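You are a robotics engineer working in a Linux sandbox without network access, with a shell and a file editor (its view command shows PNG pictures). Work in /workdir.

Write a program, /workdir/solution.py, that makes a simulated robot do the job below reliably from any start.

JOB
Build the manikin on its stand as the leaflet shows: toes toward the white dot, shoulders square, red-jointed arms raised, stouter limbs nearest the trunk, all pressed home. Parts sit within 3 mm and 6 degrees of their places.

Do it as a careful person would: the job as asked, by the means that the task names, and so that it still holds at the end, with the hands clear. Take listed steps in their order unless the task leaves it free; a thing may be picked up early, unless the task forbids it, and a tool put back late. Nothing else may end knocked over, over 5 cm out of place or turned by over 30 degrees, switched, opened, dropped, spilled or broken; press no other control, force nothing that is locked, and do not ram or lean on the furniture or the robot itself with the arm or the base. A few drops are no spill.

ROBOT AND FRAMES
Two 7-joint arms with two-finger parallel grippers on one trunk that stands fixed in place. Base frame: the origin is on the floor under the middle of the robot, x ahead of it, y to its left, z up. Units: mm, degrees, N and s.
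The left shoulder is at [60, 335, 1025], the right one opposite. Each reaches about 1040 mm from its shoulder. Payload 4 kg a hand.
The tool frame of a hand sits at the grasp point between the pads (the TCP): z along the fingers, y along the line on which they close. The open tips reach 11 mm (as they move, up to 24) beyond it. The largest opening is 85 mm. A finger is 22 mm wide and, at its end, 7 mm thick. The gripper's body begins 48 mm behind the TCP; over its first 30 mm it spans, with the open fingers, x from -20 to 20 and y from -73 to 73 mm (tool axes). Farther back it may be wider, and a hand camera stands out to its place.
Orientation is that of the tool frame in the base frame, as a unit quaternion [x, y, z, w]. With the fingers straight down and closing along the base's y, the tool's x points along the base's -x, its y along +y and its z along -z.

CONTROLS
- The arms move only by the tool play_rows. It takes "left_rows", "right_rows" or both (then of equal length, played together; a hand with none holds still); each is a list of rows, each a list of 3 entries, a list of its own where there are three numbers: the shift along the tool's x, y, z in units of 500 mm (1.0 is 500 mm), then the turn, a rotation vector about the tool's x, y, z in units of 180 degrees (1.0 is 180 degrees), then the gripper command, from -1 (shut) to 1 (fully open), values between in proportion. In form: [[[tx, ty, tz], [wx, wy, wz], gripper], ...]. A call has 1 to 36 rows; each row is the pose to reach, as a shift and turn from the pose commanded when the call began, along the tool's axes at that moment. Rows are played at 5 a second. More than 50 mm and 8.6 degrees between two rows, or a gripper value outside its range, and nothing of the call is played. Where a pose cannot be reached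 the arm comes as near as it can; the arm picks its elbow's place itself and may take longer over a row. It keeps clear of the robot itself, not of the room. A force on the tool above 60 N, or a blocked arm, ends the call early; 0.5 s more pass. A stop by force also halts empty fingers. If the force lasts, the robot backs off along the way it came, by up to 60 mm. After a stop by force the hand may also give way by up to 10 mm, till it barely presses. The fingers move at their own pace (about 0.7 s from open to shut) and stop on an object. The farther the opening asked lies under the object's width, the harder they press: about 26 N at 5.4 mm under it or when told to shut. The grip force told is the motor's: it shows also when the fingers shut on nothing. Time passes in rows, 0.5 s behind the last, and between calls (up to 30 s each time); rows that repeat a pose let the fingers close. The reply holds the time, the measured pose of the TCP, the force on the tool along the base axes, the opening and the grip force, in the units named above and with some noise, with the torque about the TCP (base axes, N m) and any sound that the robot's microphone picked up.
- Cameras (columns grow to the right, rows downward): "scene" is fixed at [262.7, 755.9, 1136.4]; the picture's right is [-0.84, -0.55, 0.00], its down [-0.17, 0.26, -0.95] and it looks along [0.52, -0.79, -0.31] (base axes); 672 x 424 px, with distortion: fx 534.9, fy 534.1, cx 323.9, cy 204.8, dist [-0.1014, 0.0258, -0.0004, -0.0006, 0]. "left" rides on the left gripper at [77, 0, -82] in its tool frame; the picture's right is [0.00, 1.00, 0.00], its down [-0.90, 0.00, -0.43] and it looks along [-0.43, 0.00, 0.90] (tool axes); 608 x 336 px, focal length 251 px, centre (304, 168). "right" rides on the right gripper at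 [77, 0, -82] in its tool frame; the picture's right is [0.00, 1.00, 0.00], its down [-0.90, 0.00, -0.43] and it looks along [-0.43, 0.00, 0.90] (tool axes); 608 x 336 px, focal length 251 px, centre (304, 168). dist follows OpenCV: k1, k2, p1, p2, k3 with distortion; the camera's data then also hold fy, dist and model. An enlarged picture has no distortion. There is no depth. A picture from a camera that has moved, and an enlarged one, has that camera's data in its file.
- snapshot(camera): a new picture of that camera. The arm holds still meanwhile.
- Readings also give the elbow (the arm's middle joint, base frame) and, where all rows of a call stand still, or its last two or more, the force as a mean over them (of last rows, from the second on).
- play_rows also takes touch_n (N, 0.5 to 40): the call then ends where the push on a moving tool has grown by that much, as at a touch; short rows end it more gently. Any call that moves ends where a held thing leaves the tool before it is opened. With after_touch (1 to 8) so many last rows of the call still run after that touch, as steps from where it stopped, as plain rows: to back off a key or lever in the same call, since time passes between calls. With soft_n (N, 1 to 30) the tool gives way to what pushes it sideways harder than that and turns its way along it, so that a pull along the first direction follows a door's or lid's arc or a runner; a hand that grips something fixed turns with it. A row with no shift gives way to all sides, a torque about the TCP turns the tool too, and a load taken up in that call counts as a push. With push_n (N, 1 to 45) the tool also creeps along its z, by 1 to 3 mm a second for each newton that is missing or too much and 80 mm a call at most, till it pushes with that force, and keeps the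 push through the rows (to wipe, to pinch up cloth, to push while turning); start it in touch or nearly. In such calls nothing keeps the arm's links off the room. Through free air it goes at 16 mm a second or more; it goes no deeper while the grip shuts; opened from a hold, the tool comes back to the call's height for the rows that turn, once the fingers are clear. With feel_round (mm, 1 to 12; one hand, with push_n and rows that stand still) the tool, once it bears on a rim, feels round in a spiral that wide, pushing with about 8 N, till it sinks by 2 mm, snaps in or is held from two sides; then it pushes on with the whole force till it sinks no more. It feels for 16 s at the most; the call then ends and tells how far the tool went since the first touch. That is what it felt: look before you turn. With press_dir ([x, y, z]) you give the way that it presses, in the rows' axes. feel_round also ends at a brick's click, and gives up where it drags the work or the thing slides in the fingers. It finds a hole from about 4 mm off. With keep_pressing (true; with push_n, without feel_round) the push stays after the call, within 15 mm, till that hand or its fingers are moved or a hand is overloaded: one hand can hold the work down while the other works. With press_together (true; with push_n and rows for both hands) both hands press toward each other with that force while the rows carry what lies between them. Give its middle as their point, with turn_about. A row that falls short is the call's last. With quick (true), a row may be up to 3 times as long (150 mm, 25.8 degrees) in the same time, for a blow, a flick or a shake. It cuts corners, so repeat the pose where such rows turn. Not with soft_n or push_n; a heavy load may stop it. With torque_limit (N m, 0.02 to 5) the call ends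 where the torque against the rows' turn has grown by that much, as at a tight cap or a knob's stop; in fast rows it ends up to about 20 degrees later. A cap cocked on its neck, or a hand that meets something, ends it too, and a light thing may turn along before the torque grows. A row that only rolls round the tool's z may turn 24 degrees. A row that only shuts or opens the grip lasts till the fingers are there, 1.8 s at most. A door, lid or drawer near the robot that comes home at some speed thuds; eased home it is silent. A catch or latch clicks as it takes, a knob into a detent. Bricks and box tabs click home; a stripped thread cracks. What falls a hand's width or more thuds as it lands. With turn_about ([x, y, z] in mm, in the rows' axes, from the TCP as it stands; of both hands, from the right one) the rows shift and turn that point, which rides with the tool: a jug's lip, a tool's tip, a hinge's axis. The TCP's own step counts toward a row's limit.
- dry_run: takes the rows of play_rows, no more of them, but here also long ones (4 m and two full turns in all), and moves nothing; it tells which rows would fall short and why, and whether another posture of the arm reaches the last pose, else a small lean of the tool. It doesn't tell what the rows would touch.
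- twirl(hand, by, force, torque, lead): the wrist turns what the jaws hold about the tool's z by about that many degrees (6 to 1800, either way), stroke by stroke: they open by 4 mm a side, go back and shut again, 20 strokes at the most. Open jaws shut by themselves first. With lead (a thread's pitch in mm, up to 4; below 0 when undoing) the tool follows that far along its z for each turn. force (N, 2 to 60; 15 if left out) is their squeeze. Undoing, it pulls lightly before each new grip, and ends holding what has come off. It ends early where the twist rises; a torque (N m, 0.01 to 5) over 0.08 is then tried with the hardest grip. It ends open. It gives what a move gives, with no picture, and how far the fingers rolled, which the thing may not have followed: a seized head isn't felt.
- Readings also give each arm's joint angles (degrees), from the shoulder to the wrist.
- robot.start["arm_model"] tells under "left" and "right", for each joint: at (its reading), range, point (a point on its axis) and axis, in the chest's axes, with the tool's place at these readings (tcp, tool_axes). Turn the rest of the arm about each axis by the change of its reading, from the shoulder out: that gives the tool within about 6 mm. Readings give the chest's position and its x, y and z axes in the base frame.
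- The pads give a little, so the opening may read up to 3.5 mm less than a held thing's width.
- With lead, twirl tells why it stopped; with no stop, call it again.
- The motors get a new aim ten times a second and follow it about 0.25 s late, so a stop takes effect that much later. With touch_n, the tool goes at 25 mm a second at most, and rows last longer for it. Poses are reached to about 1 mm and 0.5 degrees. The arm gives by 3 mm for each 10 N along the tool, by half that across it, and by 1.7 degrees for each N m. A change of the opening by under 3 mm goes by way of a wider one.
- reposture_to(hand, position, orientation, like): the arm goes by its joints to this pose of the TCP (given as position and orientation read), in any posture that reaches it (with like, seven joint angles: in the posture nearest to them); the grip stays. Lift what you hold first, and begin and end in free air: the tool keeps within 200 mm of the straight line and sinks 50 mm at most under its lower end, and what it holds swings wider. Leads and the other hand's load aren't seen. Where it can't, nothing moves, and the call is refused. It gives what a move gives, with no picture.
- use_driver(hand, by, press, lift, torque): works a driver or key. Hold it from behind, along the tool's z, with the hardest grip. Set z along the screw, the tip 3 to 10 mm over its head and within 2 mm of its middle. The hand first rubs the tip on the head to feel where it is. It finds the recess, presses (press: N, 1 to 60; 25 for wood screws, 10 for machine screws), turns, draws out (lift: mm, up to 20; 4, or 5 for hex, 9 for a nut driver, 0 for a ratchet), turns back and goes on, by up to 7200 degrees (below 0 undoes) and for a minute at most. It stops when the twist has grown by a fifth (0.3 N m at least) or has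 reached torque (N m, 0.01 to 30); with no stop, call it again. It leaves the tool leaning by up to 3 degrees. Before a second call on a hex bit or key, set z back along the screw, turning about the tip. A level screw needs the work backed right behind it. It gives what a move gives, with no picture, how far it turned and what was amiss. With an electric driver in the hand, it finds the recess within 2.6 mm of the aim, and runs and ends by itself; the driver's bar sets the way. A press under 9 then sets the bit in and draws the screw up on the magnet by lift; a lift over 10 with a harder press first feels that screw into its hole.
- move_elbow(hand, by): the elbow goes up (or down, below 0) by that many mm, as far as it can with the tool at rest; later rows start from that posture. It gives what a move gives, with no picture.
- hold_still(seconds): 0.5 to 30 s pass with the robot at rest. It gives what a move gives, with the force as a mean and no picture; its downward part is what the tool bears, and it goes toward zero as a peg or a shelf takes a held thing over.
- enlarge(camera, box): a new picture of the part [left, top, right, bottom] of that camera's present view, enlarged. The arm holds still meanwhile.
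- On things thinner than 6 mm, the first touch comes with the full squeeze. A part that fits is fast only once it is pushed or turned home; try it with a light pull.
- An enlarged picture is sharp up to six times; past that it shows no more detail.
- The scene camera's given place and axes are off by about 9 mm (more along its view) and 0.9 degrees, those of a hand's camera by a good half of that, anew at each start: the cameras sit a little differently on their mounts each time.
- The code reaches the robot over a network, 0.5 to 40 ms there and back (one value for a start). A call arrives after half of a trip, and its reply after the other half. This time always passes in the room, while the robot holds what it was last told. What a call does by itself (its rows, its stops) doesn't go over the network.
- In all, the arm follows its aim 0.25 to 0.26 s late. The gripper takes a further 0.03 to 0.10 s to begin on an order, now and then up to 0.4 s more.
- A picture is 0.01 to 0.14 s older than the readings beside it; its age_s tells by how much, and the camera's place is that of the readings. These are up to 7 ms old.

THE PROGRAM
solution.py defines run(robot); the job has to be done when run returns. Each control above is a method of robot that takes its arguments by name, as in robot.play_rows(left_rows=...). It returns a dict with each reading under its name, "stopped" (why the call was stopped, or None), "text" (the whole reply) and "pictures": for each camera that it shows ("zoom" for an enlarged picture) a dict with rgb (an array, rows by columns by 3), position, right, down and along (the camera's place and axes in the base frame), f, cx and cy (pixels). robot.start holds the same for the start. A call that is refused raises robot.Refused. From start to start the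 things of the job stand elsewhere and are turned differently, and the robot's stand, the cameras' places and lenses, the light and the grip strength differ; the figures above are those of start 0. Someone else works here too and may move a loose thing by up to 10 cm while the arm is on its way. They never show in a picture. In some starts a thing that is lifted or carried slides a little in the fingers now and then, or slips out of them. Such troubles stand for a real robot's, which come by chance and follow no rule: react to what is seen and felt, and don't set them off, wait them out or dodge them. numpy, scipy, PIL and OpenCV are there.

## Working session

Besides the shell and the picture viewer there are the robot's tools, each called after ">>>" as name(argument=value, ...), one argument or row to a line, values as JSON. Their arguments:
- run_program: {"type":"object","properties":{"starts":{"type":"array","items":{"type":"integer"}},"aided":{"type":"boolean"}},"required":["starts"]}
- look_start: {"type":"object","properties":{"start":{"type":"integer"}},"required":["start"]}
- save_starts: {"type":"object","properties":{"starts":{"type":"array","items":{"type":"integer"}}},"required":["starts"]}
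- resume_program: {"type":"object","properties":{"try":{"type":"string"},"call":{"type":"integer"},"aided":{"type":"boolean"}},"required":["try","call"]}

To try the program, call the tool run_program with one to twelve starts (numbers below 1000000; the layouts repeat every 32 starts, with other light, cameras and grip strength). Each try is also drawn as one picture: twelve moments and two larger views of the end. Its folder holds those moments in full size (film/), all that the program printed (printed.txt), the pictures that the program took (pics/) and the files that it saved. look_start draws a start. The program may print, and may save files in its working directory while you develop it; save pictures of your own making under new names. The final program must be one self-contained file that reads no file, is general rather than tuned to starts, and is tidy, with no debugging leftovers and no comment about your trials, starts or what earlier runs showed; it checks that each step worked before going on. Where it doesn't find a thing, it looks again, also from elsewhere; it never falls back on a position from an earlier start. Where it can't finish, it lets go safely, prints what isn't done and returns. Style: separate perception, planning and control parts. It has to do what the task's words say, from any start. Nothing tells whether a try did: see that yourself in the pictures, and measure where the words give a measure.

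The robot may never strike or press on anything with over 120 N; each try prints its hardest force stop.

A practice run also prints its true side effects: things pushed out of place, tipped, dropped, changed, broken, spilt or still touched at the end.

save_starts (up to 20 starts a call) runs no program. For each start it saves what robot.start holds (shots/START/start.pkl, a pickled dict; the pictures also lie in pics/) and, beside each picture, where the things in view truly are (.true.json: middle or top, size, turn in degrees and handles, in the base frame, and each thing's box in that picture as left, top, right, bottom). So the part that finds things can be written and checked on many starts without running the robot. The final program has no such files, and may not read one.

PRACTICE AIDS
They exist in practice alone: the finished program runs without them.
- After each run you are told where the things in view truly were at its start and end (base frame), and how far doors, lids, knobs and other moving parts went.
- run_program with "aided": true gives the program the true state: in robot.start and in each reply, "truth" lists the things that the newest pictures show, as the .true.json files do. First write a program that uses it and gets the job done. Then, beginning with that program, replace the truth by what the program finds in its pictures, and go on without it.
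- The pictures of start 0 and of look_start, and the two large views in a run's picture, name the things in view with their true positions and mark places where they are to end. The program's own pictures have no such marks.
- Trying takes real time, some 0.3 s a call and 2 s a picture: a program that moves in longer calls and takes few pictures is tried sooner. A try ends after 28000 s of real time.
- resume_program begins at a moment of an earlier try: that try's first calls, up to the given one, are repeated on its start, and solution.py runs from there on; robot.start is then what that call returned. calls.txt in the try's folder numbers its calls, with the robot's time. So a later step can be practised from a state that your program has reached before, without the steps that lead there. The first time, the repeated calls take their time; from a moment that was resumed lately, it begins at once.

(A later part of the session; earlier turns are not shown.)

```bash
cd /workdir; grep -n "^def \|^class \|^    def " src/*.py | awk -F: '{print $1": "$3}' | cut -c1-110; ls runs; find runs -type f | wc -l; find . -newer solution.py -type f | head -30; du -sh .
```

```text
src/1_model.py: def frame(rotation=np.eye(3), origin=(0, 0, 0))
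src/1_model.py: def turn(axes, angles)
src/1_model.py: def shift(*offset)
src/1_model.py: def apply(pose, points)
src/1_model.py: def inverse(pose)
src/1_model.py: def pose_of(step)
src/1_model.py: def step_of(pose)
src/1_model.py: def unit(vector)
src/1_model.py: def angle_between(a, b)
src/1_model.py: def bearing(vector)
src/1_model.py: def wrapped(angle, period=360)
src/1_model.py: def levelled(pose)
src/1_model.py: def leaning(heading, lean)
src/1_model.py: class Piece
src/1_model.py:     def __init__(self, material, points)
src/1_model.py:     def skin(self)
src/1_model.py:     def crossing(self, origin, ends)
src/1_model.py: def lathe(material, profile, squash=1.0, at=(0, 0), sides=24)
src/1_model.py: def ball(material, radius, centre, top=None)
src/1_model.py: def pin(base, length=8, at=(0, 0))
src/1_model.py: def sole()
src/1_model.py: def block(low, high)
src/1_model.py: class Kind
src/1_model.py:     def __init__(self, name, period, *pieces)
src/1_model.py:     def skin(self)
src/1_model.py:     def rests(self)
src/1_model.py:     def set_down(self, orientation, spot)
src/1_model.py: def alike(kind)
src/1_model.py: class Body
src/1_model.py:     def centre(self)
src/1_model.py:     def points(self)
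src/1_model.py:     def upright(self)
src/1_model.py: def joined(bodies)
src/1_model.py: class Figure
src/1_model.py:     def __init__(self, stand)
src/1_model.py:     def bodies(self)
src/1_model.py:     def move(self, change)
src/1_model.py:     def pins_at(self, place)
src/1_model.py:     def bearers(self, place)
src/1_model.py:     def seat(self, place)
src/1_model.py:     def put(self, place, kind, twist=0.0, gap=0.0)
src/1_model.py:     def twist(self, part)
src/1_model.py:     def open_steps(self)
src/1_model.py: class Ground
src/1_model.py:     def on_peg(self, body)
src/1_model.py:     def level(self, points, margin=0.0)
src/1_model.py: def fingertip(opening)
src/1_model.py: def gripper_boxes(opening)
src/1_model.py: def swept(boxes, length)
src/1_model.py: def fingers(pose, opening)
src/2_perception.py: class Mount
src/2_perception.py:     def camera(self, told)
src/2_perception.py: class View
src/2_perception.py:     def __init__(self, picture, mount)
src/2_perception.py:     def pose(self)
src/2_perception.py:     def tool(self)
src/2_perception.py:     def project(self, points, pose=None)
src/2_perception.py:     def ray(self, pixel)
src/2_perception.py:     def on_level(self, pixel, height)
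src/2_perception.py:     def scale(self, point)
src/2_perception.py:     def shows(self, pixels, border=3)
src/2_perception.py:     def silhouette(self, bodies, materials=None)
src/2_perception.py:     def edge_maps(self, slack)
src/2_perception.py:     def edges(self, pixels, normals, reach)
src/2_perception.py: class Outline
src/2_perception.py:     def only(self, keep)
src/2_perception.py: def trace(body, view, others=(), spacing=4.0)
src/2_perception.py: def search(outlines, place, spread)
src/2_perception.py: class Fit
src/2_perception.py:     def support(self)
src/2_perception.py:     def good(self)
src/2_perception.py: def fit(body, views, spread, others=(), about=None, wide=True)
src/2_perception.py:     def place(step)
src/2_perception.py:     def outlines_at(step)
src/2_perception.py:     def match(step, reach)
src/2_perception.py:     def misses(step, matches)
src/2_perception.py: def register(view, body, others)
src/3_finding.py: def plan_view(view, image, height, xs, ys)
src/3_finding.py: def spot_stand(view, table)
src/3_finding.py: def find_stand(view, middle, others=())
src/3_finding.py: def calibrate(sightings, mounts)
src/3_finding.py:     def misses(x)
src/3_finding.py: def find_mats(view, table)
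src/3_finding.py: class Patch
src/3_finding.py: def wood_in(view, ground, known)
src/3_finding.py: def patches(view, ground, known)
src/3_finding.py: def overlap(body, view, patch)
src/3_finding.py: def find_standing(view, patch, kinds, ground, others)
src/3_finding.py: class Hull
src/3_finding.py:     def __init__(self, views, spot, ground, known)
src/3_finding.py:     def holds(self, points)
src/3_finding.py:     def best_pose(self, kind)
src/3_finding.py: def tumble(body, views, others)
src/3_finding.py: def settled(body, ground)
src/3_finding.py: def is_borne(body, ground, others)
src/3_finding.py: def find_fallen(views, spot, kinds, ground, others)
src/4_planning.py: def box_distance(points, boxes)
src/4_planning.py: def clearance(pose, boxes, bodies, ground, enough=6.0)
src/4_planning.py: class Reach
src/4_planning.py:     def __init__(self, side, shoulder)
src/4_planning.py:     def stretch(self, tool)
src/4_planning.py:     def strain(self, tool)
src/4_planning.py:     def home(self, height)
src/4_planning.py:     def staging(self, tool, table)
src/4_planning.py: class Grasp
src/4_planning.py: def pad_placings(tool, across_jaws, cost, skew=0.0, doubt=3.5)
src/4_planning.py: def grasps(kind, usual)
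src/4_planning.py: def rough_grasps(part)
src/4_planning.py: def best_pose(reach, grasp, poses, gap_at, limit)
src/4_planning.py: def plan_taking(reach, grasp, poses, bodies, ground, limit=np.inf)
src/4_planning.py:     def gap_at(tool)
src/4_planning.py: def plan_leaving(reach, grasp, poses, bodies, ground, limit=np.inf)
src/4_planning.py:     def gap_at(tool)
src/4_planning.py: class Move
src/4_planning.py: def best_move(reaches, part, choices, here, there, others, ground, limit=30.0)
src/4_planning.py: def plan_move(reaches, part, goals, bodies, ground)
src/4_planning.py: def plan_step(reaches, parts, seats, bodies, ground)
src/4_planning.py: def free_spot(side, bodies, ground)
src/4_planning.py: def ways_to_set_down(kind)
src/4_planning.py: def plan_relay(reaches, part, seats, bodies, ground)
src/4_planning.py: def plan_rescue(reaches, part, bodies, ground)
src/4_planning.py: def between(start, end, step=35.0, twist=7.5)
src/4_planning.py: def at_height(pose, height)
src/4_planning.py: def room_about(tool, opening, held, bodies, ground)
src/4_planning.py: def stand_off(above, opening, held, bodies, ground)
src/4_planning.py:     def room(pose)
src/4_planning.py: def route(reach, start, end, opening, bodies, ground, held=None)
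src/4_planning.py:     def gap_at(tool)
src/4_planning.py:     def shortfall(way)
src/4_planning.py: def looking_at(point, heading, lean, distance, above=0.0, aside=0.0, roll=0.0)
src/4_planning.py: def hands_apart(one, other)
src/4_planning.py: def studying_poses(reach, spot, other_hand, bodies, ground)
src/4_planning.py:     def suits(pose)
src/4_planning.py: def watching_pose(reach, point, table, busy=())
src/4_planning.py: class Joints
src/4_planning.py:     def __init__(self, model, chest, side)
src/4_planning.py:     def forward(self, angles)
src/4_planning.py:     def postures(self, goal, swivel=40)
src/5_control.py: class Setback(Exception)
src/5_control.py: class Arm
src/5_control.py:     def __init__(self, robot, name)
src/5_control.py:     def call(self, control, **arguments)
src/5_control.py:     def note(self, reading)
src/5_control.py:     def read(self, what)
src/5_control.py:     def pose(self)
src/5_control.py:     def width(self)
src/5_control.py:     def force(self)
src/5_control.py:     def load(self)
src/5_control.py:     def rows(self, poses)
src/5_control.py:     def play(self, poses, **options)
src/5_control.py:     def can_follow(self, way)
src/5_control.py:     def follow(self, way, step=35.0, **options)
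src/5_control.py:     def go(self, *way, step=35.0, **options)
src/5_control.py:     def nudge(self, offset)
src/5_control.py:     def settle(self, pose, within)
src/5_control.py:     def reposture(self, pose, like)
src/5_control.py:     def set_fingers(self, opening)
src/5_control.py:     def grip(self, kind, grasp)
src/5_control.py:     def let_go(self)
src/5_control.py:     def withdraw(self)
src/5_control.py:     def ease(self, rest, down)
src/5_control.py:     def unload(self, rest)
src/5_control.py:     def take_in(self, picture)
src/5_control.py:     def snapshot(self)
src/5_control.py:     def zoom(self, points, margin=12.0)
src/5_control.py: class Insertion
src/5_control.py:     def __init__(self, arm, seat, again=False)
src/5_control.py:     def offset(self)
src/5_control.py:     def on_pin(self)
src/5_control.py:     def press(self)
src/5_control.py:     def find_pin(self)
src/6_job.py: class Workplace
src/6_job.py:     def __init__(self, robot)
src/6_job.py:     def bodies(self)
src/6_job.py:     def hands(self)
src/6_job.py:     def reaches(self)
src/6_job.py:     def other(self, arm)
src/6_job.py:     def look(self, points, margin=12.0)
src/6_job.py:     def travel(self, arm, pose, *onward)
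src/6_job.py:     def watch(self, arm, point, busy=())
src/6_job.py:     def lookout(self, arm, index, table)
src/6_job.py:     def tour(self)
src/6_job.py:     def sight_stand(self, arm, table)
src/6_job.py:     def set_up(self)
src/6_job.py:     def find_figure(self)
src/6_job.py:     def wanted(self)
src/6_job.py:     def recognise(self, view, former)
src/6_job.py:     def scan(self, arm, former)
src/6_job.py:     def study(self, arm, spot)
src/6_job.py:     def survey(self)
src/6_job.py: class Builder
src/6_job.py:     def __init__(self, robot)
src/6_job.py:     def see_part(self, arm, part)
src/6_job.py:     def see_bearers(self, view, place)
src/6_job.py:     def see_held(self, arm, views)
src/6_job.py:     def aim(self, arm, place)
src/6_job.py:     def examine(self, place, kind, views)
src/6_job.py:     def inspect(self)
src/6_job.py:     def prepare(self, arm, tools, goal)
src/6_job.py:     def take(self, arm, move)
src/6_job.py:     def pick(self, arm, move)
src/6_job.py:     def mount(self, arm, place, goal)
src/6_job.py:     def leave(self, arm, place, kind, home)
src/6_job.py:     def reseat(self, place)
src/6_job.py:     def set_down(self, arm, pose)
src/6_job.py:     def put_away(self, arm)
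src/6_job.py:     def carry_on(self, arm)
src/6_job.py:     def add_part(self, kind, places)
src/6_job.py:     def next_task(self)
src/6_job.py:     def take_stock(self)
src/6_job.py:     def build(self)
src/6_job.py:     def perform(self, method, *arguments)
src/6_job.py:     def finish(self)
src/6_job.py: def run(robot)
002_start1
003_start0
004_start0
005_start0
006_start0
007_start0
008_start1
008_start13
008_start16
008_start18
008_start3
008_start4
008_start8
008_start9
009_start0
010_start0
011_start0
012_start0
013_start0
014_start0
014_start1
014_start2
014_start3
015_start3
016_start3
017_start0
017_start1
017_start2
017_start3
017_start4
017_start5
017_start6
017_start7
018_start6
019_start3
020_start3
021_start3
022_start3
023_start3
024_start3
025_start0
025_start1
025_start2
025_start3
025_start4
025_start6
026_start2
026_start6
027_start2
028_start0
029_start10
029_start11
029_start2
029_start3
029_start4
029_start5
029_start6
029_start7
029_start8
029_start9
030_start0
030_start1
030_start12
030_start13
030_start14
030_start15
030_start16
030_start17
030_start18
030_start19
031_start19
032_start10
032_start11
032_start2
032_start3
032_start4
032_start5
032_start6
032_start7
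032_start8
032_start9
033_start10
033_start11
033_start12
033_start13
033_start2
033_start4
033_start5
033_start6
033_start7
033_start8
5250
./log.txt
2.2G	.
```

```bash
cd /workdir; for d in runs/*; do n=$(find $d -type f | wc -l); echo -n "$(basename $d):$n "; done; echo; ls -la src_v25 v pics; ls shots shots/0 2>/dev/null; ls /tmp /tmp/bash_jobs* | head -30
```

```text
002_start1:1 003_start0:5 004_start0:4 005_start0:5 006_start0:5 007_start0:4 008_start1:5 008_start13:5 008_start16:5 008_start18:5 008_start3:5 008_start4:5 008_start8:5 008_start9:5 009_start0:52 010_start0:5 011_start0:4 012_start0:64 013_start0:7 014_start0:122 014_start1:110 014_start2:118 014_start3:112 015_start3:8 016_start3:5 017_start0:18 017_start1:44 017_start2:116 017_start3:116 017_start4:112 017_start5:123 017_start6:114 017_start7:115 018_start6:5 019_start3:19 020_start3:22 021_start3:19 022_start3:21 023_start3:26 024_start3:5 025_start0:237 025_start1:240 025_start2:94 025_start3:259 025_start4:145 025_start6:191 026_start2:5 026_start6:5 027_start2:5 028_start0:4 029_start10:251 029_start11:253 029_start2:255 029_start3:327 029_start4:247 029_start5:277 029_start6:251 029_start7:307 029_start8:64 029_start9:287 030_start0:0 030_start1:0 030_start12:0 030_start13:0 030_start14:0 030_start15:0 030_start16:0 030_start17:0 030_start18:0 030_start19:0 031_start19:0 032_start10:0 032_start11:0 032_start2:0 032_start3:0 032_start4:0 032_start5:0 032_start6:0 032_start7:0 032_start8:0 032_start9:0 033_start10:0 033_start11:0 033_start12:0 033_start13:0 033_start2:0 033_start4:0 033_start5:0 033_start6:0 033_start7:0 033_start8:0 
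pics:
total 8
drwxr-xr-x  2 agent agent 4096 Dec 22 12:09 .
drwxr-xr-x 11 agent agent 4096 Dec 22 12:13 ..

src_v25:
total 76
drwxr-xr-x  2 agent agent  4096 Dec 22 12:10 .
drwxr-xr-x 11 agent agent  4096 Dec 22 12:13 ..
-rw-r--r--  1 agent agent 12050 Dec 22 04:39 1_model.py
-rw-r--r--  1 agent agent  9906 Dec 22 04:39 2_perception.py
-rw-r--r--  1 agent agent  8069 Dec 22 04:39 3_finding.py
-rw-r--r--  1 agent agent 11260 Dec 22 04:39 4_planning.py
-rw-r--r--  1 agent agent  7328 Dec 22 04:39 5_control.py
-rw-r--r--  1 agent agent 12707 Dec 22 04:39 6_job.py

v:
total 7652
drwxr-xr-x  2 agent agent    4096 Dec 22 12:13 .
drwxr-xr-x 11 agent agent    4096 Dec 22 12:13 ..
-rw-r--r--  1 agent agent  829883 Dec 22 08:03 a.png
-rw-r--r--  1 agent agent 2153552 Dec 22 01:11 b.png
-rw-r--r--  1 agent agent  529575 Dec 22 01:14 m_chest.png
-rw-r--r--  1 agent agent  497503 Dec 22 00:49 m_foot.png
-rw-r--r--  1 agent agent  487905 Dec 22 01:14 m_forearm.png
-rw-r--r--  1 agent agent  444624 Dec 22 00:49 m_hand.png
-rw-r--r--  1 agent agent  486038 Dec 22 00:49 m_head.png
-rw-r--r--  1 agent agent  464012 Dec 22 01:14 m_hip block.png
-rw-r--r--  1 agent agent  463264 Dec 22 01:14 m_shin.png
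-rw-r--r--  1 agent agent  479971 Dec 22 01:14 m_thigh.png
-rw-r--r--  1 agent agent  484017 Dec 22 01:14 m_upper arm.png
-rw-r--r--  1 agent agent  470530 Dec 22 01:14 m_waist ball.png
-rw-r--r--  1 agent agent    2890 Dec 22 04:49 p1.txt
-rw-r--r--  1 agent agent    1991 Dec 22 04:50 p2.txt
shots:
0
1
10
11
12
13
14
15
16
17
18
19
2
3
4
5
6
7
8
9

shots/0:
pics
start.pkl
/tmp:
bash_jobs.1000
bash_tool_9ed58024-bed9-4aa5-90d3-67544f7b9180
e1.txt
e2.txt
e3.txt
mon.txt
sol_keep.py

/tmp/bash_jobs.1000:
8e9b230b851e
```

```bash
cd /workdir; cat src/[1-8]*.py dbg.py > /tmp/cmp.py; n=$(wc -l < /tmp/cmp.py); head -$n solution.py | cmp - /tmp/cmp.py && echo same; tail -n +$((n+1)) solution.py; tail -n +$((n+2)) solution.py > drill.py; cat dbg.py; du -sh runs shots; du -sh runs/029_start2; ls runs/029_start2 | sed 's/[0-9]\+//' | sort | uniq -c
```

```text
same
_DRILL, _SEED = (0.25, 0), 1


# ---- practice drills (development only): parts are let fall or turned on purpose
_P_DROP, _P_TWIST = _DRILL
_RNG, _DROP = [None], {'in': None, 'n': Counter()}
def _rng(arm):
    if _RNG[0] is None: _RNG[0] = np.random.default_rng(int(abs(np.sum(arm.robot.start['left_joint angles'])) * 1000) + _SEED)
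    return _RNG[0]
_tk = Builder.take
def _t(s, arm, move):
    _tk(s, arm, move); r = _rng(arm); k = move.part.kind
    loose = any(move.part is b for b in s.work.loose)
    _DROP['in'] = int(r.integers(2, 34)) if loose and r.random() < _P_DROP * 0.25 ** _DROP['n'][k] else None
Builder.take = _t
_pl = Arm.play
def _p2(s, poses, **o):
    n = _DROP['in']
    if s.held and n is not None and not o:
        if n >= len(poses): _DROP['in'] -= len(poses)
        else:
            _DROP['in'] = None; _DROP['n'][s.held.kind] += 1
            k = s.held.kind; poses = poses[:n + 3]; rows = s.rows(poses)
            for row in rows[s.name + '_rows'][n:]: row[2] = min((s.width + 6) / 42.5 - 1, 1)
            s.reading = s.call('play_rows', **rows); print('DROP', k.name, s.load.centre.round())
            s.held = None; s.opening = s.width + 3
            raise Setback(f'the {k.name} was let fall')
    return _pl(s, poses, **o)
Arm.play = _p2
_mt = Builder.mount
def _m(s, arm, place, goal):
    k = arm.held.kind; r = _rng(arm)
    if k.period and k is not HIP and r.random() < _P_TWIST:
        a = r.choice([-1, 1]) * r.uniform(7, 14); print('TWIST', k.name, round(a)); goal = goal @ turn('z', a)
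    return _mt(s, arm, place, goal)
Builder.mount = _m


# ---- development only
import pickle as _pk, time as _tm, traceback as _tb, sys as _sys, os as _os
np.set_printoptions(precision=2, suppress=True, linewidth=170)
_fit, _run, _N = fit, run, [0]
_LOG = open('log.txt', 'w', buffering=1)
_print = print
def print(*a, **k):
    _print(*a, file=_LOG, **k)
    if str(a[0]).startswith(('Looking again', 'Not done', 'The man', 'DROP', 'TWIST', 'RESEAT')): _print(*a)
def _draw(view, b, others, txt):
    im = np.clip(view.rgb, 0, 255).astype(np.uint8).copy()
    o = trace(b, view, others)
    if len(o.points):
        px = view.project(apply(b.pose, o.points)); off, ok = view.edges(px, o.normals, 3); ok &= abs(off) < 2
        for p, k in zip(px, ok): cv2.circle(im, tuple((p * 16).astype(int).tolist()), 12, (0, 255, 0) if k else (255, 0, 255), -1, cv2.LINE_AA, 4)
    cv2.putText(im, txt, (4, 14), 0, .5, (255, 255, 0), 1, cv2.LINE_AA)
    return im
def fit(body, views, spread, others=(), about=None, wide=True):
    f = _fit(body, views, spread, others, about, wide)
    who = _sys._getframe(1).f_code.co_name
    if who not in ('find_standing', 'find_stand', 'tumble', 'recognise', 'find_fallen'):
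        _N[0] += 1
        A = shift(body.centre) if about is None else about
        print(f'  fit{_N[0]} {who} {body.kind.name}', step_of(inverse(A) @ f.body.pose @ inverse(body.pose) @ A), '%.2f' % f.support, [(len(h), int(100 * h.mean())) for h in f.hits], 'at', f.body.pose[:3, 3], 'tilt %.1f' % angle_between(f.body.pose[:3, 2], UP))
        if views: cv2.imwrite(f'fit{_N[0]:03}.jpg', np.hstack([_draw(v, f.body, others, f'{_N[0]} {who} {body.kind.name}') for v in views])[..., ::-1])
        _pk.dump((body.kind.name, body.pose, [v._pic for v in views], [v.mount for v in views and []], [(v.mount.step, v.mount.offset) for v in views], spread, about, wide, [(o.kind.name, o.pose, o.kind.points if o.kind.name == 'fingers' else None) for o in others]), open(f'fit{_N[0]:03}.pkl', 'wb'))
    return f
_vinit = View.__init__
def _vi(s, picture, mount):
    _vinit(s, picture, mount); s._pic = picture
View.__init__ = _vi
_note = Arm.note
def _n(s, r):
    ex = [x for x in r['text'].split('\n') if x and not x.startswith(('stop', 'left_', 'right_', 'chest', 'time_s', 'left joints', 'right joints'))]
    if ex or r['stopped']: print('   >>', s.name, r['time_s'], _sys._getframe(2).f_code.co_name, (r['stopped'] or '')[:70], ex)
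    return _note(s, r)
Arm.note = _n
_ps = plan_step
def plan_step(*a, **k):
    m, i = r = _ps(*a, **k)
    if m:
        t, l = m.taken @ m.grasp.tool, m.left @ m.grasp.tool
        print(f'PLAN {m.part.kind.name} {m.hand} at {m.part.centre.round()} az {bearing(t[:3,2]):.0f} {bearing(l[:3,2]):.0f} lean {angle_between(t[:3,2],-UP):.0f} {angle_between(l[:3,2],-UP):.0f} w {m.grasp.width:.1f} cost {m.grasp.cost:.1f} {m.cost:.1f}')
    else: print('PLAN none')
    return r
_pr = plan_relay
def plan_relay(*a):
    m = _pr(*a)
    if m:
        t, l = m.taken @ m.grasp.tool, m.left @ m.grasp.tool
        print(f'RELAY {m.part.kind.name} {m.hand} at {m.part.centre.round()} to {m.left[:3,3].round()} az {bearing(t[:3,2]):.0f} {bearing(l[:3,2]):.0f} lean {angle_between(t[:3,2],-UP):.0f} {angle_between(l[:3,2],-UP):.0f} cost {m.cost:.1f}')
    return m
_rp = Arm.reposture
def _r2(s, pose, like):
    print('  reposture', s.name, s.read('joint angles').round(), like.round()); r = _rp(s, pose, like); print('   ->', r); return r
Arm.reposture = _r2
_cf = Arm.can_follow
def _c2(s, way):
    ok = _cf(s, way)
    if not ok: print('  cannot', s.name, s.read('joint angles').round(), len(way), s.robot.dry_run(**s.rows(way))['text'][:260])
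    return ok
Arm.can_follow = _c2
_cal = calibrate
def calibrate(s, m):
    r = _cal(s, m); print('CAL', len(s), step_of(r[0].pose), round(r[1], 2), m[0].step, m[1].step, m[1].offset); return r
_id = find_standing
def find_standing(v, p, *a):
    b = _id(v, p, *a); print('  id', p.spot.round(), b and (b.kind.name, b.centre.round())); return b
_ff = find_fallen
def find_fallen(views, spot, kinds, ground, others):
    _N[0] += 1; n = _N[0]; t0 = _tm.process_time(); _FF[:] = []
    b = _ff(views, spot, kinds, ground, others)
    print(f'  FALLEN{n}', spot.round(), len(views), [k.name for k in kinds][:4], np.array(_FF), b and (b.kind.name, b.centre.round(1), 'tilt %.0f' % angle_between(b.pose[:3, 2], UP), 'gap %.1f' % (b.points[:, 2] - ground.level(b.points)).min()), 'cpu %.0f' % (_tm.process_time() - t0))
    if kinds:
        T = [_draw(v, b, others, f'{n} {b.kind.name}') if b else np.clip(v.rgb, 0, 255).astype(np.uint8) for v in views]
        cv2.imwrite(f'fallen{n:03}.jpg', np.hstack([t[:, 136:472] for t in T])[..., ::-1])
        with open(f'fallen{n:03}.pkl', 'wb') as f:
            p = _P(f); p.seen = {}; p.dump(([(v._pic, v.mount) for v in views], spot, kinds, ground, others))
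    return b
_FF = []
_tu = tumble
def tumble(*a):
    f = _tu(*a); _FF.append(f.support); return f
_prs = plan_rescue
def plan_rescue(*a):
    m = _prs(*a)
    if m:
        t, l = m.taken @ m.grasp.tool, m.left @ m.grasp.tool
        print(f'RESCUE {m.part.kind.name} {m.hand} at {m.part.centre.round()} to {m.left[:3,3].round()} az {bearing(t[:3,2]):.0f} {bearing(l[:3,2]):.0f} lean {angle_between(t[:3,2],-UP):.0f} w {m.grasp.width:.0f} skew {angle_between(m.grasp.tool[:3,1], UP):.0f} cost {m.cost:.1f}')
    else: print('RESCUE none')
    return m
_sf = Arm.set_fingers
def _s(s, o):
    _sf(s, o); print('  fingers', s.name, round(o, 1), s.width, s.read('grip_force'), s.force, s.read('joint angles').round(), s.reading['time_s'])
Arm.set_fingers = _s
_CALLS = [0]
class _R:
    def __init__(s, r): s._r = r; s.start = r.start; s.Refused = r.Refused
    def __getattr__(s, n):
        f = getattr(s._r, n)
        def g(**k):
            _CALLS[0] += 1
            r = f(**k)
            if r.get('truth') and n == 'snapshot': _TRUTH.append(r['truth'])
            return r
        return g
_KINDS = {k.name: k for k in PARTS + [STAND] + [v for v in list(globals().values()) if isinstance(v, Kind)]}
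class _P(_pk.Pickler):
    def persistent_id(s, o):
        if isinstance(o, Kind) and _KINDS.get(o.name) is o: return ('K', o.name)
        if isinstance(o, _R): return ('R', 0)
        if isinstance(o, type) and globals().get(o.__name__) is o: return ('C', o.__name__)
        if isinstance(o, (Kind, Piece, Body, Ground, Mount, Arm, Builder, Reach, Joints, Workplace, Figure)): 
            if id(o) not in s.seen:
                s.seen[id(o)] = o; return ('N', id(o), type(o).__name__, o.__dict__)
            return ('O', id(o))
class _U(_pk.Unpickler):
    def persistent_load(s, p):
        if p[0] == 'K': return _KINDS[p[1]]
        if p[0] == 'R': return s.robot
        if p[0] == 'C': return globals()[p[1]]
        o = s.seen.setdefault(p[1], None)
        if o is None: o = s.seen[p[1]] = object.__new__(globals()[p[2]])
        if p[0] == 'N': o.__dict__.update(p[3])
        return o
def _save(b):
    with open(f'state{_CALLS[0]:04}.pkl', 'wb') as f:
        p = _P(f); p.seen = {}; p.dump((b, {k: {**v, 'rgb': v['rgb'][:, :, :1] * 0} for k, v in b.work.arms['left'].robot.start['pictures'].items() if k != 'scene'}))
    print('STATE', _CALLS[0], len(b.work.figure.parts))
def _load(name, robot):
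    u = _U(open(name, 'rb')); u.seen = {}; u.robot = robot
    return u.load()
_ap = Builder.perform
def _a(s, m, *a):
    _save(s)
    if m.__name__ == 'reseat': print('RESEAT', s.work.figure.parts[a[0]].kind.name, '%.1f' % s.work.figure.twist(s.work.figure.parts[a[0]]), a[0] in s.unpressed)
    return _ap(s, m, *a)
Builder.perform = _a
_ex = Builder.examine
def _e(s, place, kind, views):
    _ex(s, place, kind, views); p = s.work.figure.parts.get(place)
    print('  DEV', kind.name, place, p and round(float(s.work.figure.twist(p)), 1), place in s.unpressed)
Builder.examine = _e
_ea = Arm.ease
def _e2(s, rest, down):
    r = _ea(s, rest, down); ins = _sys._getframe(1).f_locals.get('self')
    print('    ', ins.offset if isinstance(ins, Insertion) else 'unload', r.round(1), s.width, s.snaps); return r
Arm.ease = _e2
_ip = Insertion.press
def _p(s):
    print('  above', s.offset); return _ip(s)
Insertion.press = _p
_sv = Workplace.survey
def _s3(s):
    _sv(s); print('  SURVEY wanted', {k.name: n for k, n in s.wanted().items()}, 'lying', [(b.kind.name, b.centre.round(), round(float(angle_between(b.pose[:3, 2], UP)))) for b in s.loose if not b.upright])
    seen = {}
    for t in _TRUTH[-40:]:
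        for x in t: seen[x['name']] = seen.get(x['name'], set()) | {(tuple(x.get('centre', ())), x.get('yaw'))}
    for k in list(s.wanted()) + [b.kind for b in s.loose if not b.upright]: print('  TRUTH', k.name, seen.get('manikin ' + k.name))
    del _TRUTH[:]
Workplace.survey = _s3
_TRUTH = []
def run(robot):
    robot = _R(robot); t0 = _tm.time()
    try:
        if robot.start['time_s'] > 1:
            name = open('/workdir/resume.txt').read().strip()
            b, pics = _load(name, robot); _CALLS[0] = int(name[-8:-4])
            robot.start['pictures'] = pics
            for a in b.work.arms.values(): a.reading = robot.start
            b.build(); b.finish()
        else: _run(robot)
    except Exception: print(_tb.format_exc()); _print(_tb.format_exc()[-150:])
    print('REAL', round(_tm.time() - t0), 'CPU', round(_tm.process_time()))
2.2G	runs
58M	shots
83M	runs/029_start2
      1 calls.txt
    134 fit.jpg
    101 fit.pkl
      1 log.txt
      1 printed.txt
      1 solution.py
     16 state.pkl
```

```bash
cd /workdir; cat src/1_model.py src/2_perception.py
```

```text
"""Builds the drawing manikin on its stand, in the order of its leaflet.

Model:       the shapes of the parts and of the gripper.
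Perception:  finds the parts and fits their outlines to the hand cameras' pictures.
Planning:    chooses hand, grasp and route by reach and clearance.
Control:     moves the arms, grips, and presses parts home by feel.
Job:         ties these together and checks each step.

Lengths are in mm, angles in degrees, forces in N.  A pose is a 4 x 4 matrix.
"""
import itertools
import re
from collections import Counter
from dataclasses import dataclass, field
from functools import cache, cached_property

import cv2
import numpy as np
from scipy.ndimage import gaussian_filter
from scipy.optimize import least_squares
from scipy.spatial import ConvexHull
from scipy.spatial.transform import Rotation

# ======================================================================== geometry

UP = np.array([0.0, 0.0, 1.0])


def frame(rotation=np.eye(3), origin=(0, 0, 0)):
    pose = np.eye(4)
    pose[:3, :3], pose[:3, 3] = rotation, origin
    return pose


def turn(axes, angles):
    return frame(Rotation.from_euler(axes, angles, degrees=True).as_matrix())


def shift(*offset):
    return frame(origin=np.hstack(offset))


def apply(pose, points):
    """Maps points by a pose, or by each of a stack of poses."""
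    points = np.asarray(points, float)
    if points.ndim == 1:
        return pose[..., :3, :3] @ points + pose[..., :3, 3]
    return points @ np.swapaxes(pose[..., :3, :3], -1, -2) + pose[..., None, :3, 3]


def inverse(pose):
    return np.linalg.inv(pose)


def pose_of(step):
    """The pose(s) for a shift and a rotation vector, six numbers each."""
    step = np.asarray(step, float)
    pose = np.zeros(step.shape[:-1] + (4, 4))
    pose[..., :3, :3] = Rotation.from_rotvec(step[..., 3:], degrees=True).as_matrix()
    pose[..., :3, 3], pose[..., 3, 3] = step[..., :3], 1
    return pose


def step_of(pose):
    return np.r_[pose[:3, 3], Rotation.from_matrix(pose[:3, :3]).as_rotvec(degrees=True)]


def unit(vector):
    return vector / np.linalg.norm(vector, axis=-1, keepdims=True)


def angle_between(a, b):
    return np.degrees(np.arccos(np.clip((unit(a) * unit(b)).sum(-1), -1, 1)))


def bearing(vector):
    return np.degrees(np.arctan2(vector[..., 1], vector[..., 0]))


def wrapped(angle, period=360):
    return (angle + period / 2) % period - period / 2


def levelled(pose):
    return shift(pose[:3, 3]) @ turn("z", bearing(pose[:3, 0]))


def leaning(heading, lean):
    """Tool orientation with level jaws and the camera on top, leaning forward from straight down."""
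    return turn("ZY", [heading, -lean]) @ np.diag([1.0, -1, -1, 1])


# =========================================================================== model

USUAL_TABLE_HEIGHT = 740.0
STAND_HEIGHT, STAND_RADIUS, MAT_HEIGHT = 18.0, 55.0, 9.0
CAMERA_MOUNT = shift(77, 0, -82) @ turn("xyz", [-25.5, 0, 90])


class Piece:
    """A convex solid of one material."""

    def __init__(self, material, points):
        self.material, self.points = material, np.asarray(points, float)
        self.faces = np.unique(ConvexHull(self.points).equations.round(5), axis=0)
        self.centre = (self.points.min(0) + self.points.max(0)) / 2
        self.radius = np.linalg.norm(self.points - self.centre, axis=1).max()

    @cached_property
    def skin(self):
        """Points all over the surface, about 1.5 mm apart on a small piece."""
        spacing = max(1.5, self.radius / 14)
        corners = self.points[ConvexHull(self.points).simplices]
        shares = np.array([(a, b, 8 - a - b) for a in range(9) for b in range(9 - a)]) / 8
        points = (shares @ corners).reshape(-1, 3)
        return points[np.unique((points / spacing).round(), axis=0, return_index=True)[1]]

    def crossing(self, origin, ends):
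        """Where the rays from origin (at 0) through the ends (at 1) enter and leave the solid."""
        gap = -(self.faces[:, :3] @ origin + self.faces[:, 3])
        rate = (ends - origin) @ self.faces[:, :3].T
        at = gap / np.where(abs(rate) < 1e-9, 1e-9, rate)
        return np.where(rate < 0, at, -np.inf).max(1), np.where(rate >= 0, at, np.inf).min(1)


def lathe(material, profile, squash=1.0, at=(0, 0), sides=24):
    """A turned piece from (height, radius) pairs, squashed front to back."""
    angles = np.arange(sides) * 2 * np.pi / sides
    ring = np.c_[np.cos(angles), squash * np.sin(angles)]
    return Piece(material, np.concatenate([np.c_[at + r * ring, np.full(sides, z)] for z, r in profile]))


def ball(material, radius, centre, top=None):
    heights = np.linspace(0, top or centre + 0.8 * radius, 7)
    return lathe(material, [(z, np.sqrt(radius ** 2 - (z - centre) ** 2)) for z in heights])


def pin(base, length=8, at=(0, 0)):
    return lathe("steel", [(base, 2), (base + length - 1.6, 2), (base + length, 1.1)], at=at, sides=12)


def sole():
    points = []
    for z, bevel in ((0, 0), (8.4, 0), (9.2, 0.8)):
        for half, end, corner, way in ((6.6, 8.2, 3.4, 1), (7.3, -22.8, 6.0, -1)):
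            for side, angle in itertools.product((1, -1), np.linspace(0, np.pi / 2, 5)):
                points.append([side * (half - corner + (corner - bevel) * np.cos(angle)),
                               end + way * ((corner - bevel) * np.sin(angle) - corner), z])
    return Piece("wood", points)


def block(low, high):
    return Piece("black", list(itertools.product(*zip(low, high))))


class Kind:
    """A sort of part.  Its frame lies at the socket, z up along the pin, the front toward -y.

    period is the turn about z after which it looks the same, 0 for a round part."""

    def __init__(self, name, period, *pieces):
        self.name, self.period, self.pieces = name, period, pieces
        self.points = np.concatenate([piece.points for piece in pieces])
        self.solid = np.concatenate([piece.points for piece in pieces if piece.material != "steel"])
        self.centre = (self.solid.min(0) + self.solid.max(0)) / 2
        self.height = self.solid[:, 2].max()
        self.radius = np.linalg.norm(self.points - self.centre, axis=1).max()
        self.turn_per_mm = np.degrees(1 / np.hypot(*self.solid[:, :2].T).max()) if period else 0.0
        self.pins = [np.r_[piece.centre[:2], piece.points[:, 2].min()] for piece in pieces if piece.material == "steel"]

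    @cached_property
    def skin(self):
        return np.concatenate([piece.skin for piece in self.pieces])

    @cached_property
    def rests(self):
        """The orientations in which it lies still on a level surface, upright first."""
        masses = [ConvexHull(piece.points).volume * (4 if piece.material == "steel" else 1) for piece in self.pieces]
        weight = np.average([piece.centre for piece in self.pieces], 0, masses)
        rests = [np.eye(4)]
        for axis in "xy" if self.period == 360 else "x":
            heights = np.array([-apply(turn(axis, a), self.points - weight)[:, 2].min() for a in range(360)])
            for angle in range(20, 341 if self.period == 360 else 181):
                around = np.roll(heights, 20 - angle)[:41] - heights[angle]
                sideways = axis == "x" or abs(wrapped(angle - 90, 180)) < 10
                if sideways and around.argmin() == 20 and min(around[:20].max(), around[21:].max()) > 0.1:
                    rests.append(turn(axis, angle))
        return rests

    def set_down(self, orientation, spot):
        """Its pose when it rests in that orientation with its middle above the spot."""
        middle = apply(orientation, self.centre)
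        return shift(spot - np.r_[middle[:2], apply(orientation, self.points)[:, 2].min()]) @ orientation


def alike(kind):
    """The turns that leave a part looking the same."""
    return np.array([turn("z", angle) for angle in range(0, 360, kind.period or 10)])


STAND = Kind("stand", 360,
             lathe("brown", [(-12.1, 55), (-4.6, 54.9), (-2.3, 52.9), (0, 50)], at=(0, -6), sides=48),
             lathe("white", [(0.4, 6), (0.85, 6)], at=(0, -45)), pin(0, at=(12.5, 0)), pin(0, at=(-12.5, 0)))
FOOT = Kind("foot", 360, sole(), lathe("wood", [(9.2, 5.9), (13, 5.2)]), pin(13))
SHIN = Kind("shin", 0, ball("dark", 5.4, 4.1),
            lathe("wood", [(7, 4.9), (16, 6.07), (24, 6.83), (31, 7.2), (38, 6.8), (44, 5.5)]), pin(44))
THIGH = Kind("thigh", 0, ball("dark", 6.8, 5.1),
             lathe("wood", [(8, 5.95), (17, 7.85), (25, 9.14), (33, 9.79), (40, 9.45), (46, 8)]), pin(46, 15))
HIP = Kind("hip block", 180,
           lathe("wood", [(0, 21.57), (6, 21.86), (12, 21.09), (17, 19.92), (20, 17.04), (22, 14.05)], 0.6), pin(22))
WAIST = Kind("waist ball", 0, ball("dark", 11.33, 7.1, 14), pin(14))
CHEST = Kind("chest", 180,
             lathe("wood", [(0, 14.9), (10, 18), (20, 20.3), (29, 21.7), (36, 19), (39, 4)], 0.62), pin(39),
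             *[piece for x in (26.5, -26.5) for piece in (
                 lathe("wood", [(20.8, 2.7), (25, 7.5), (30.8, 7.5), (34, 5.5)], at=(x, 0)), pin(34, at=(x, 0)))])
HEAD = Kind("head", 0, ball("dark", 5.97, 4.6),
            lathe("wood", [(8.6, 5.6), (13.2, 9.07), (21.4, 11.47), (27.4, 11.43), (34, 8.13), (36.4, 3.5)]))
UPPER_ARM = Kind("upper arm", 0, ball("red", 6.25, 4.5),
                 lathe("wood", [(8, 5.67), (14, 6.89), (20, 7.18), (26, 6.73), (32, 5.95), (37, 5.14)]), pin(37))
FOREARM = Kind("forearm", 0, ball("red", 5.3, 3.86),
               lathe("wood", [(7, 4.89), (13, 5.67), (19, 5.54), (25, 4.96), (31, 4.16)]), pin(31))
HAND = Kind("hand", 180, ball("red", 5.09, 3.75),
            lathe("wood", [(9.2, 4.5), (15.2, 6.74), (23, 5.9), (27, 2.14)], 0.63))
PEG = Kind("peg", 0, lathe("black", [(0, 2), (7, 2)], sides=8))

# The leaflet's steps: the part, the height of its seat above the stand, and the seats' places across the figure.
LEAFLET = [(FOOT, 0, (12.5, -12.5)), (SHIN, 13, (12.5, -12.5)), (THIGH, 57, (12.5, -12.5)), (HIP, 103, (0,)),
           (WAIST, 125, (0,)), (CHEST, 139, (0,)), (HEAD, 178, (0,)), (UPPER_ARM, 173, (26.5, -26.5)),
           (FOREARM, 210, (26.5, -26.5)), (HAND, 241, (26.5, -26.5))]
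PARTS = [kind for kind, _, _ in LEAFLET]

# Where on each part the pads should bear: front to back, and height.
GRIP_POINTS = {FOOT: [(-1, 7.6), (-6, 9)], SHIN: [(0, 31)], THIGH: [(0, 34)], HIP: [(0, 12)], WAIST: [(0, 7.4)],
               CHEST: [(0, 28)], HEAD: [(0, 24.4)], UPPER_ARM: [(0, 19.5)], FOREARM: [(0, 15)], HAND: [(0, 16)]}


@dataclass(eq=False)
class Body:
    kind: Kind
    pose: np.ndarray

    @property
    def centre(self):
        return apply(self.pose, self.kind.centre)

    @property
    def points(self):
        return apply(self.pose, self.kind.points)

    @property
    def upright(self):
        return angle_between(self.pose[:3, 2], UP) < 8


def joined(bodies):
    """Several bodies as one, in the frame of the first."""
    pose = bodies[0].pose
    pieces = [Piece(piece.material, apply(inverse(pose) @ body.pose, piece.points)) for body in bodies for piece in body.kind.pieces]
    return Body(Kind(bodies[0].kind.name, 360, *pieces), pose)


class Figure:
    """The stand, and the parts on it by their places (across the figure, height)."""

    def __init__(self, stand):
        self.stand, self.parts = stand, {}

    @property
    def bodies(self):
        return [self.stand, *self.parts.values()]

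    def move(self, change):
        for body in self.bodies:
            body.pose = change @ body.pose

    def pins_at(self, place):
        """The pins that hold the part at this place, each with the body that it belongs to."""
        planned = apply(self.stand.pose, (place[0], 0, place[1]))
        pins = [(apply(body.pose, base), body) for body in self.bodies for base in body.kind.pins]
        return [(base, body) for base, body in pins if abs(base[2] - planned[2]) < 4 and np.linalg.norm(base - planned) < 17]

    def bearers(self, place):
        return [body for _, body in self.pins_at(place)]

    def seat(self, place):
        """Where a part belongs: square to the stand, on the pins that bear it."""
        return frame(self.stand.pose[:3, :3], np.mean([base for base, _ in self.pins_at(place)], 0))

    def put(self, place, kind, twist=0.0, gap=0.0):
        """Notes a part at its place, turned that far from square and standing that proud; what is above rides on it."""
        self.parts[place] = Body(kind, self.seat(place) @ shift(gap * UP) @ turn("z", twist))
        for other in sorted(self.parts, key=lambda other: other[1]):
            if other[1] > place[1] and self.bearers(other):
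                self.parts[other].pose = frame(self.parts[other].pose[:3, :3], self.seat(other)[:3, 3])

    def twist(self, part):
        """How far a part is turned from square."""
        period = part.kind.period
        return wrapped(bearing(part.pose[:3, 0]) - bearing(self.stand.pose[:3, 0]), period) if period else 0.0

    def open_steps(self):
        """The leaflet's steps that aren't done, each as the kind of part and its empty places."""
        steps = [(kind, [(x, height) for x in across if (x, height) not in self.parts]) for kind, height, across in LEAFLET]
        return [(kind, places) for kind, places in steps if places]


@dataclass
class Ground:
    """What parts rest on: the table's height, the stand, and the mats with their pegs."""
    table: float
    stand: Body
    mats: list = field(default_factory=list)
    pegs: list = field(default_factory=list)

    def on_peg(self, body):
        return body.upright and any(np.linalg.norm((body.pose - peg.pose)[:3, 3]) < 3 for peg in self.pegs)

    def level(self, points, margin=0.0):
        """The height of the ground under these points, with the raised things grown by the margin."""
        level = np.full(np.shape(points)[:-1], self.table)
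        for mat in self.mats:
            on = (abs(apply(inverse(mat.pose), points)[..., :2]) < mat.kind.points[:, :2].max(0) + margin).all(-1)
            level = np.where(on, self.table + MAT_HEIGHT, level)
        on = np.linalg.norm((points - self.stand.centre)[..., :2], axis=-1) < STAND_RADIUS + margin
        return np.where(on, self.table + STAND_HEIGHT, level)


def fingertip(opening):
    """How far the fingers reach beyond the TCP."""
    return np.sqrt(57.5 ** 2 - (opening / 2 - 5.5) ** 2) - 33


def gripper_boxes(opening):
    """The gripper, its camera and the wrist as boxes (low corner, high corner) in the tool frame."""
    half, tip = opening / 2, fingertip(opening)
    finger = [((-11, half, tip - 37.5), (11, half + 7, tip)),
              ((-7, half, tip - 12), (7, half + 11.5, tip - 6)),
              ((-7, half, tip - 38), (7, half + 13.5, tip - 11)),
              ((-19.5, half, tip - 50), (19.5, half + 32, tip - 36))]
    mirrored = [((x0, -y1, z0), (x1, -y0, z1)) for (x0, y0, z0), (x1, y1, z1) in finger]
    span = min(half + 47, 73)
    body = [((-20, -span, -78), (20, span, tip - 50)), ((-38, -45, -170), (38, 45, -78)), ((-54, -22, -120), (-38, 22, -78))]
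    wrist = [((-48, -48, -200), (48, 48, -170)), ((-70, -70, -350), (70, 70, -200))]
    return np.array(finger + mirrored + body + wrist + [((38, -22, -125), (102, 22, -70))])


def swept(boxes, length):
    """The room that the boxes pass through as the tool backs off that far."""
    return boxes - [[0, 0, length], [0, 0, 0]]


def fingers(pose, opening):
    """The fingers as a body, for what they hide in a picture."""
    return Body(Kind("fingers", 360, *[block(*box) for box in gripper_boxes(opening)[:9]]), pose)


# ====================================================================== perception

WOOD_WARMTH = 0.25


@dataclass
class Mount:
    """How a hand's camera truly sits: a step in its own axes, and its arm's offset in the base frame."""
    step: np.ndarray = field(default_factory=lambda: np.zeros(6))
    offset: np.ndarray = field(default_factory=lambda: np.zeros(3))

    def camera(self, told):
        return shift(self.offset) @ told @ pose_of(self.step)


class View:
    """One picture with its camera."""

    def __init__(self, picture, mount):
        axes = np.array([picture["right"], picture["down"], picture["along"]], float).T
        self.told = frame(Rotation.from_matrix(axes).as_matrix(), picture["position"])
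        self.mount, self.focal = mount, picture["f"]
        self.middle = np.array([picture["cx"], picture["cy"]]) - 0.5
        self.rgb = cv2.GaussianBlur(picture["rgb"].astype(np.float32), (0, 0), 0.8)
        self.size = np.array(self.rgb.shape[1::-1])
        red, green, blue = np.log(self.rgb + 8).transpose(2, 0, 1)
        self.warmth, self.yellowness = red - blue, 2 * green - red - blue
        self.tones = np.dstack([self.warmth, self.yellowness, (red + green + blue) / 6])

    @property
    def pose(self):
        return self.mount.camera(self.told)

    @property
    def tool(self):
        return shift(self.mount.offset) @ self.told @ inverse(CAMERA_MOUNT)

    def project(self, points, pose=None):
        seen = apply(inverse(self.pose if pose is None else pose), points)
        return self.middle + self.focal * seen[..., :2] / np.maximum(seen[..., 2:], 1)

    def ray(self, pixel):
        pixel = np.asarray(pixel, float)
        return np.append((pixel - self.middle) / self.focal, np.ones(pixel.shape[:-1] + (1,)), -1) @ self.pose[:3, :3].T

    def on_level(self, pixel, height):
        eye, ray = self.pose[:3, 3], self.ray(pixel)
        return eye + ray * (height - eye[2]) / np.minimum(ray[..., 2:], -1e-6)

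    def scale(self, point):
        """Pixels for each mm at that point."""
        return self.focal / max(apply(inverse(self.pose), point)[2], 1)

    def shows(self, pixels, border=3):
        return ((pixels >= border) & (pixels <= self.size - 1 - border)).all(-1)

    def silhouette(self, bodies, materials=None):
        mask = np.zeros(self.warmth.shape, np.uint8)
        for body in bodies:
            for piece in body.kind.pieces:
                if materials is None or piece.material in materials:
                    pixels = np.clip(self.project(apply(body.pose, piece.points)), -4000, 4000)
                    cv2.fillConvexPoly(mask, cv2.convexHull((pixels * 8).astype(np.int32)), 1, shift=3)
        return mask > 0

    def edge_maps(self, slack):
        """For each of eight directions, how strong an edge lies within slack pixels."""
        tones = cv2.GaussianBlur(self.tones, (0, 0), 0.8)
        across, down = (cv2.Sobel(tones, -1, dx, 1 - dx) / 8 for dx in (1, 0))
        xx, xy, yy = (across * across).sum(2), (across * down).sum(2), (down * down).sum(2)
        strength = np.clip(np.sqrt(xx + yy) / 0.06 - 0.25, 0, 1)
        direction = np.arctan2(2 * xy, xx - yy)
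        disc = cv2.getStructuringElement(cv2.MORPH_ELLIPSE, (2 * slack + 1,) * 2)
        return np.array([cv2.GaussianBlur(cv2.dilate(strength * np.maximum(np.cos(direction - angle), 0) ** 2, disc),
                                          (0, 0), 0.6 * slack) for angle in np.arange(8) * np.pi / 4])

    def edges(self, pixels, normals, reach):
        """The colour edges next to these pixels along their normals: how far off, and whether there is one."""
        steps = np.arange(-reach - 2, reach + 2.01, 0.5)
        at = (pixels[:, None] + steps[:, None] * normals[:, None]).astype(np.float32)
        tones, rgb = (np.linalg.norm(np.gradient(cv2.remap(image, at, None, cv2.INTER_LINEAR,
                                                           borderMode=cv2.BORDER_REPLICATE), axis=1), axis=2) * 2
                      for image in (self.tones, self.rgb))
        peaks = (tones >= np.roll(tones, 1, 1)) & (tones >= np.roll(tones, -1, 1)) & (abs(steps) <= reach)
        merit = np.sqrt(tones) * peaks * np.exp(-0.5 * (steps / reach) ** 2)
        best = merit.argmax(1)
        rows = np.arange(len(best))
        weight = rgb ** 3 * (abs(steps - steps[best, None]) <= 2) + 1e-9
        return (weight * steps).sum(1) / weight.sum(1), (merit[rows, best] > 0) & (tones[rows, best] > 0.035)


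@dataclass
class Outline:
    """Points of a body, in its own frame, that lie on its visible outline in a view."""
    view: View
    points: np.ndarray
    normals: np.ndarray
    piece: np.ndarray

    def only(self, keep):
        return Outline(self.view, self.points[keep], self.normals[keep], self.piece[keep])


def trace(body, view, others=(), spacing=4.0):
    """The outline of a body's pieces, without what is hidden or lies against the same material."""
    points, normals, owners = [], [], []
    for index, piece in enumerate(body.kind.pieces):
        pixels = view.project(apply(body.pose, piece.points))
        ring = cv2.convexHull(pixels.astype(np.float32), returnPoints=False)[:, 0]
        ring = np.r_[ring, ring[0]]
        sides = np.diff(pixels[ring], axis=0)
        along = np.r_[0, np.cumsum(np.linalg.norm(sides, axis=1))]
        at = np.linspace(0, along[-1], int(np.clip(along[-1] / spacing, 8, 200)) + 1)[1:] - 1e-3
        points.append(np.column_stack([np.interp(at, along, column) for column in piece.points[ring].T]))
        normals.append(unit(sides[np.searchsorted(along, at) - 1] @ [[0, -1], [1, 0]]))
        owners.append(np.full(len(at), index))
    outline = Outline(view, *map(np.concatenate, (points, normals, owners)))
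    outline = outline.only(view.shows(view.project(apply(body.pose, outline.points))))

    camera = view.pose
    beside = apply(body.pose, outline.points) + outline.normals @ camera[:3, :2].T * 1.5 / view.scale(body.centre)
    materials = np.array([piece.material for piece in body.kind.pieces])[outline.piece]
    keep = np.ones(len(beside), bool)
    for other in (body, *others):
        eye, ends = apply(inverse(other.pose), camera[:3, 3]), apply(inverse(other.pose), beside)
        for index, piece in enumerate(other.kind.pieces):
            near = keep & (np.linalg.norm(np.cross(unit(ends - eye), piece.centre - eye), axis=1) < piece.radius)
            if other is body:
                near &= outline.piece != index
            if near.any():
                enters, leaves = piece.crossing(eye, ends[near])
                keep[near] = (enters >= leaves) | ((enters > 0.9995) & (materials[near] != piece.material))
    return outline.only(keep)


def search(outlines, place, spread):
    """The step, within about three spreads, whose pose place(step) lays the outlines best on edges."""
    random = np.random.default_rng(0)
    steps = np.vstack([np.zeros(6), random.normal(size=(2500, 6)) * spread * 1.3])
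    for slack, scatter in ((6, 0.25), (3, 0.1), (2, 0)):
        poses, merit = place(steps), -0.008 * ((steps / spread) ** 2).sum(1)
        for outline in outlines:
            few = outline.only(slice(None, None, len(outline.points) // 90 + 1))
            pixels = np.clip(outline.view.project(apply(poses, few.points)).round(), 0, outline.view.size - 1).astype(int)
            direction = (bearing(few.normals) / 22.5).round().astype(int) % 8
            merit += outline.view.edge_maps(slack)[direction, pixels[..., 1], pixels[..., 0]].mean(1)
        best = steps[np.argsort(-merit)[:30]]
        steps = np.vstack([best, np.repeat(best, 40, 0) + random.normal(size=(1200, 6)) * spread * scatter])
    return best[0]


@dataclass
class Fit:
    """A fitted body, and for each view which points of its outline lie on an edge."""
    body: Body
    hits: list

    @property
    def support(self):
        """The share of the outline that lies on edges."""
        return np.concatenate(self.hits).mean() if self.hits else 0.0

    @property
    def good(self):
        return self.support > 0.62


def fit(body, views, spread, others=(), about=None, wide=True):
    """Lays a body's outline on the edges in the views.

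    spread says how far it may shift and turn along the axes of the pose about (the base's, at its centre)."""
    spread = np.maximum(spread, 1e-3)
    about = shift(body.centre) if about is None else about

    def place(step):
        return about @ pose_of(step) @ inverse(about) @ body.pose

    def outlines_at(step):
        outlines = [trace(Body(body.kind, place(step)), view, others) for view in views]
        return [outline for outline in outlines if len(outline.points) >= 12]

    def match(step, reach):
        for outline in outlines_at(step):
            pixels = outline.view.project(apply(place(step), outline.points))
            off, found = outline.view.edges(pixels, outline.normals, reach)
            yield outline, pixels + off[:, None] * outline.normals, found, off

    def misses(step, matches):
        pose = place(step)
        return np.concatenate([((outline.view.project(apply(pose, outline.points)) - edge) * outline.normals).sum(1)[found]
                               for outline, edge, found, _ in matches] + [np.zeros(0)])

    step = search(outlines_at(np.zeros(6)), place, spread) if wide else np.zeros(6)
    for reach in (5, 4, 3, 2.5):
        matches = list(match(step, reach))
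        for _ in range(3):
            miss = misses(step, matches)
            slopes = np.column_stack([(misses(step + nudge, matches) - miss) * 100 for nudge in np.eye(6) * 0.01])
            weighted = slopes.T * 0.25 / (1 + (miss / (0.4 * reach)) ** 2)
            step = step - np.linalg.solve(weighted @ slopes + np.diag(spread ** -2.0), weighted @ miss + step / spread ** 2)
    return Fit(Body(body.kind, place(step)), [found & (abs(off) < 2) for _, _, found, off in match(step, 3)])


def register(view, body, others):
    """Shifts a view's camera so that it shows a body where that is known to be; gives whether the body was seen."""
    found = fit(body, [view], [1.5, 1.5, 1.5, 0, 0, 0], others)
    if found.good:
        view.told = shift(body.centre - found.body.centre) @ view.told
    return found.good
```

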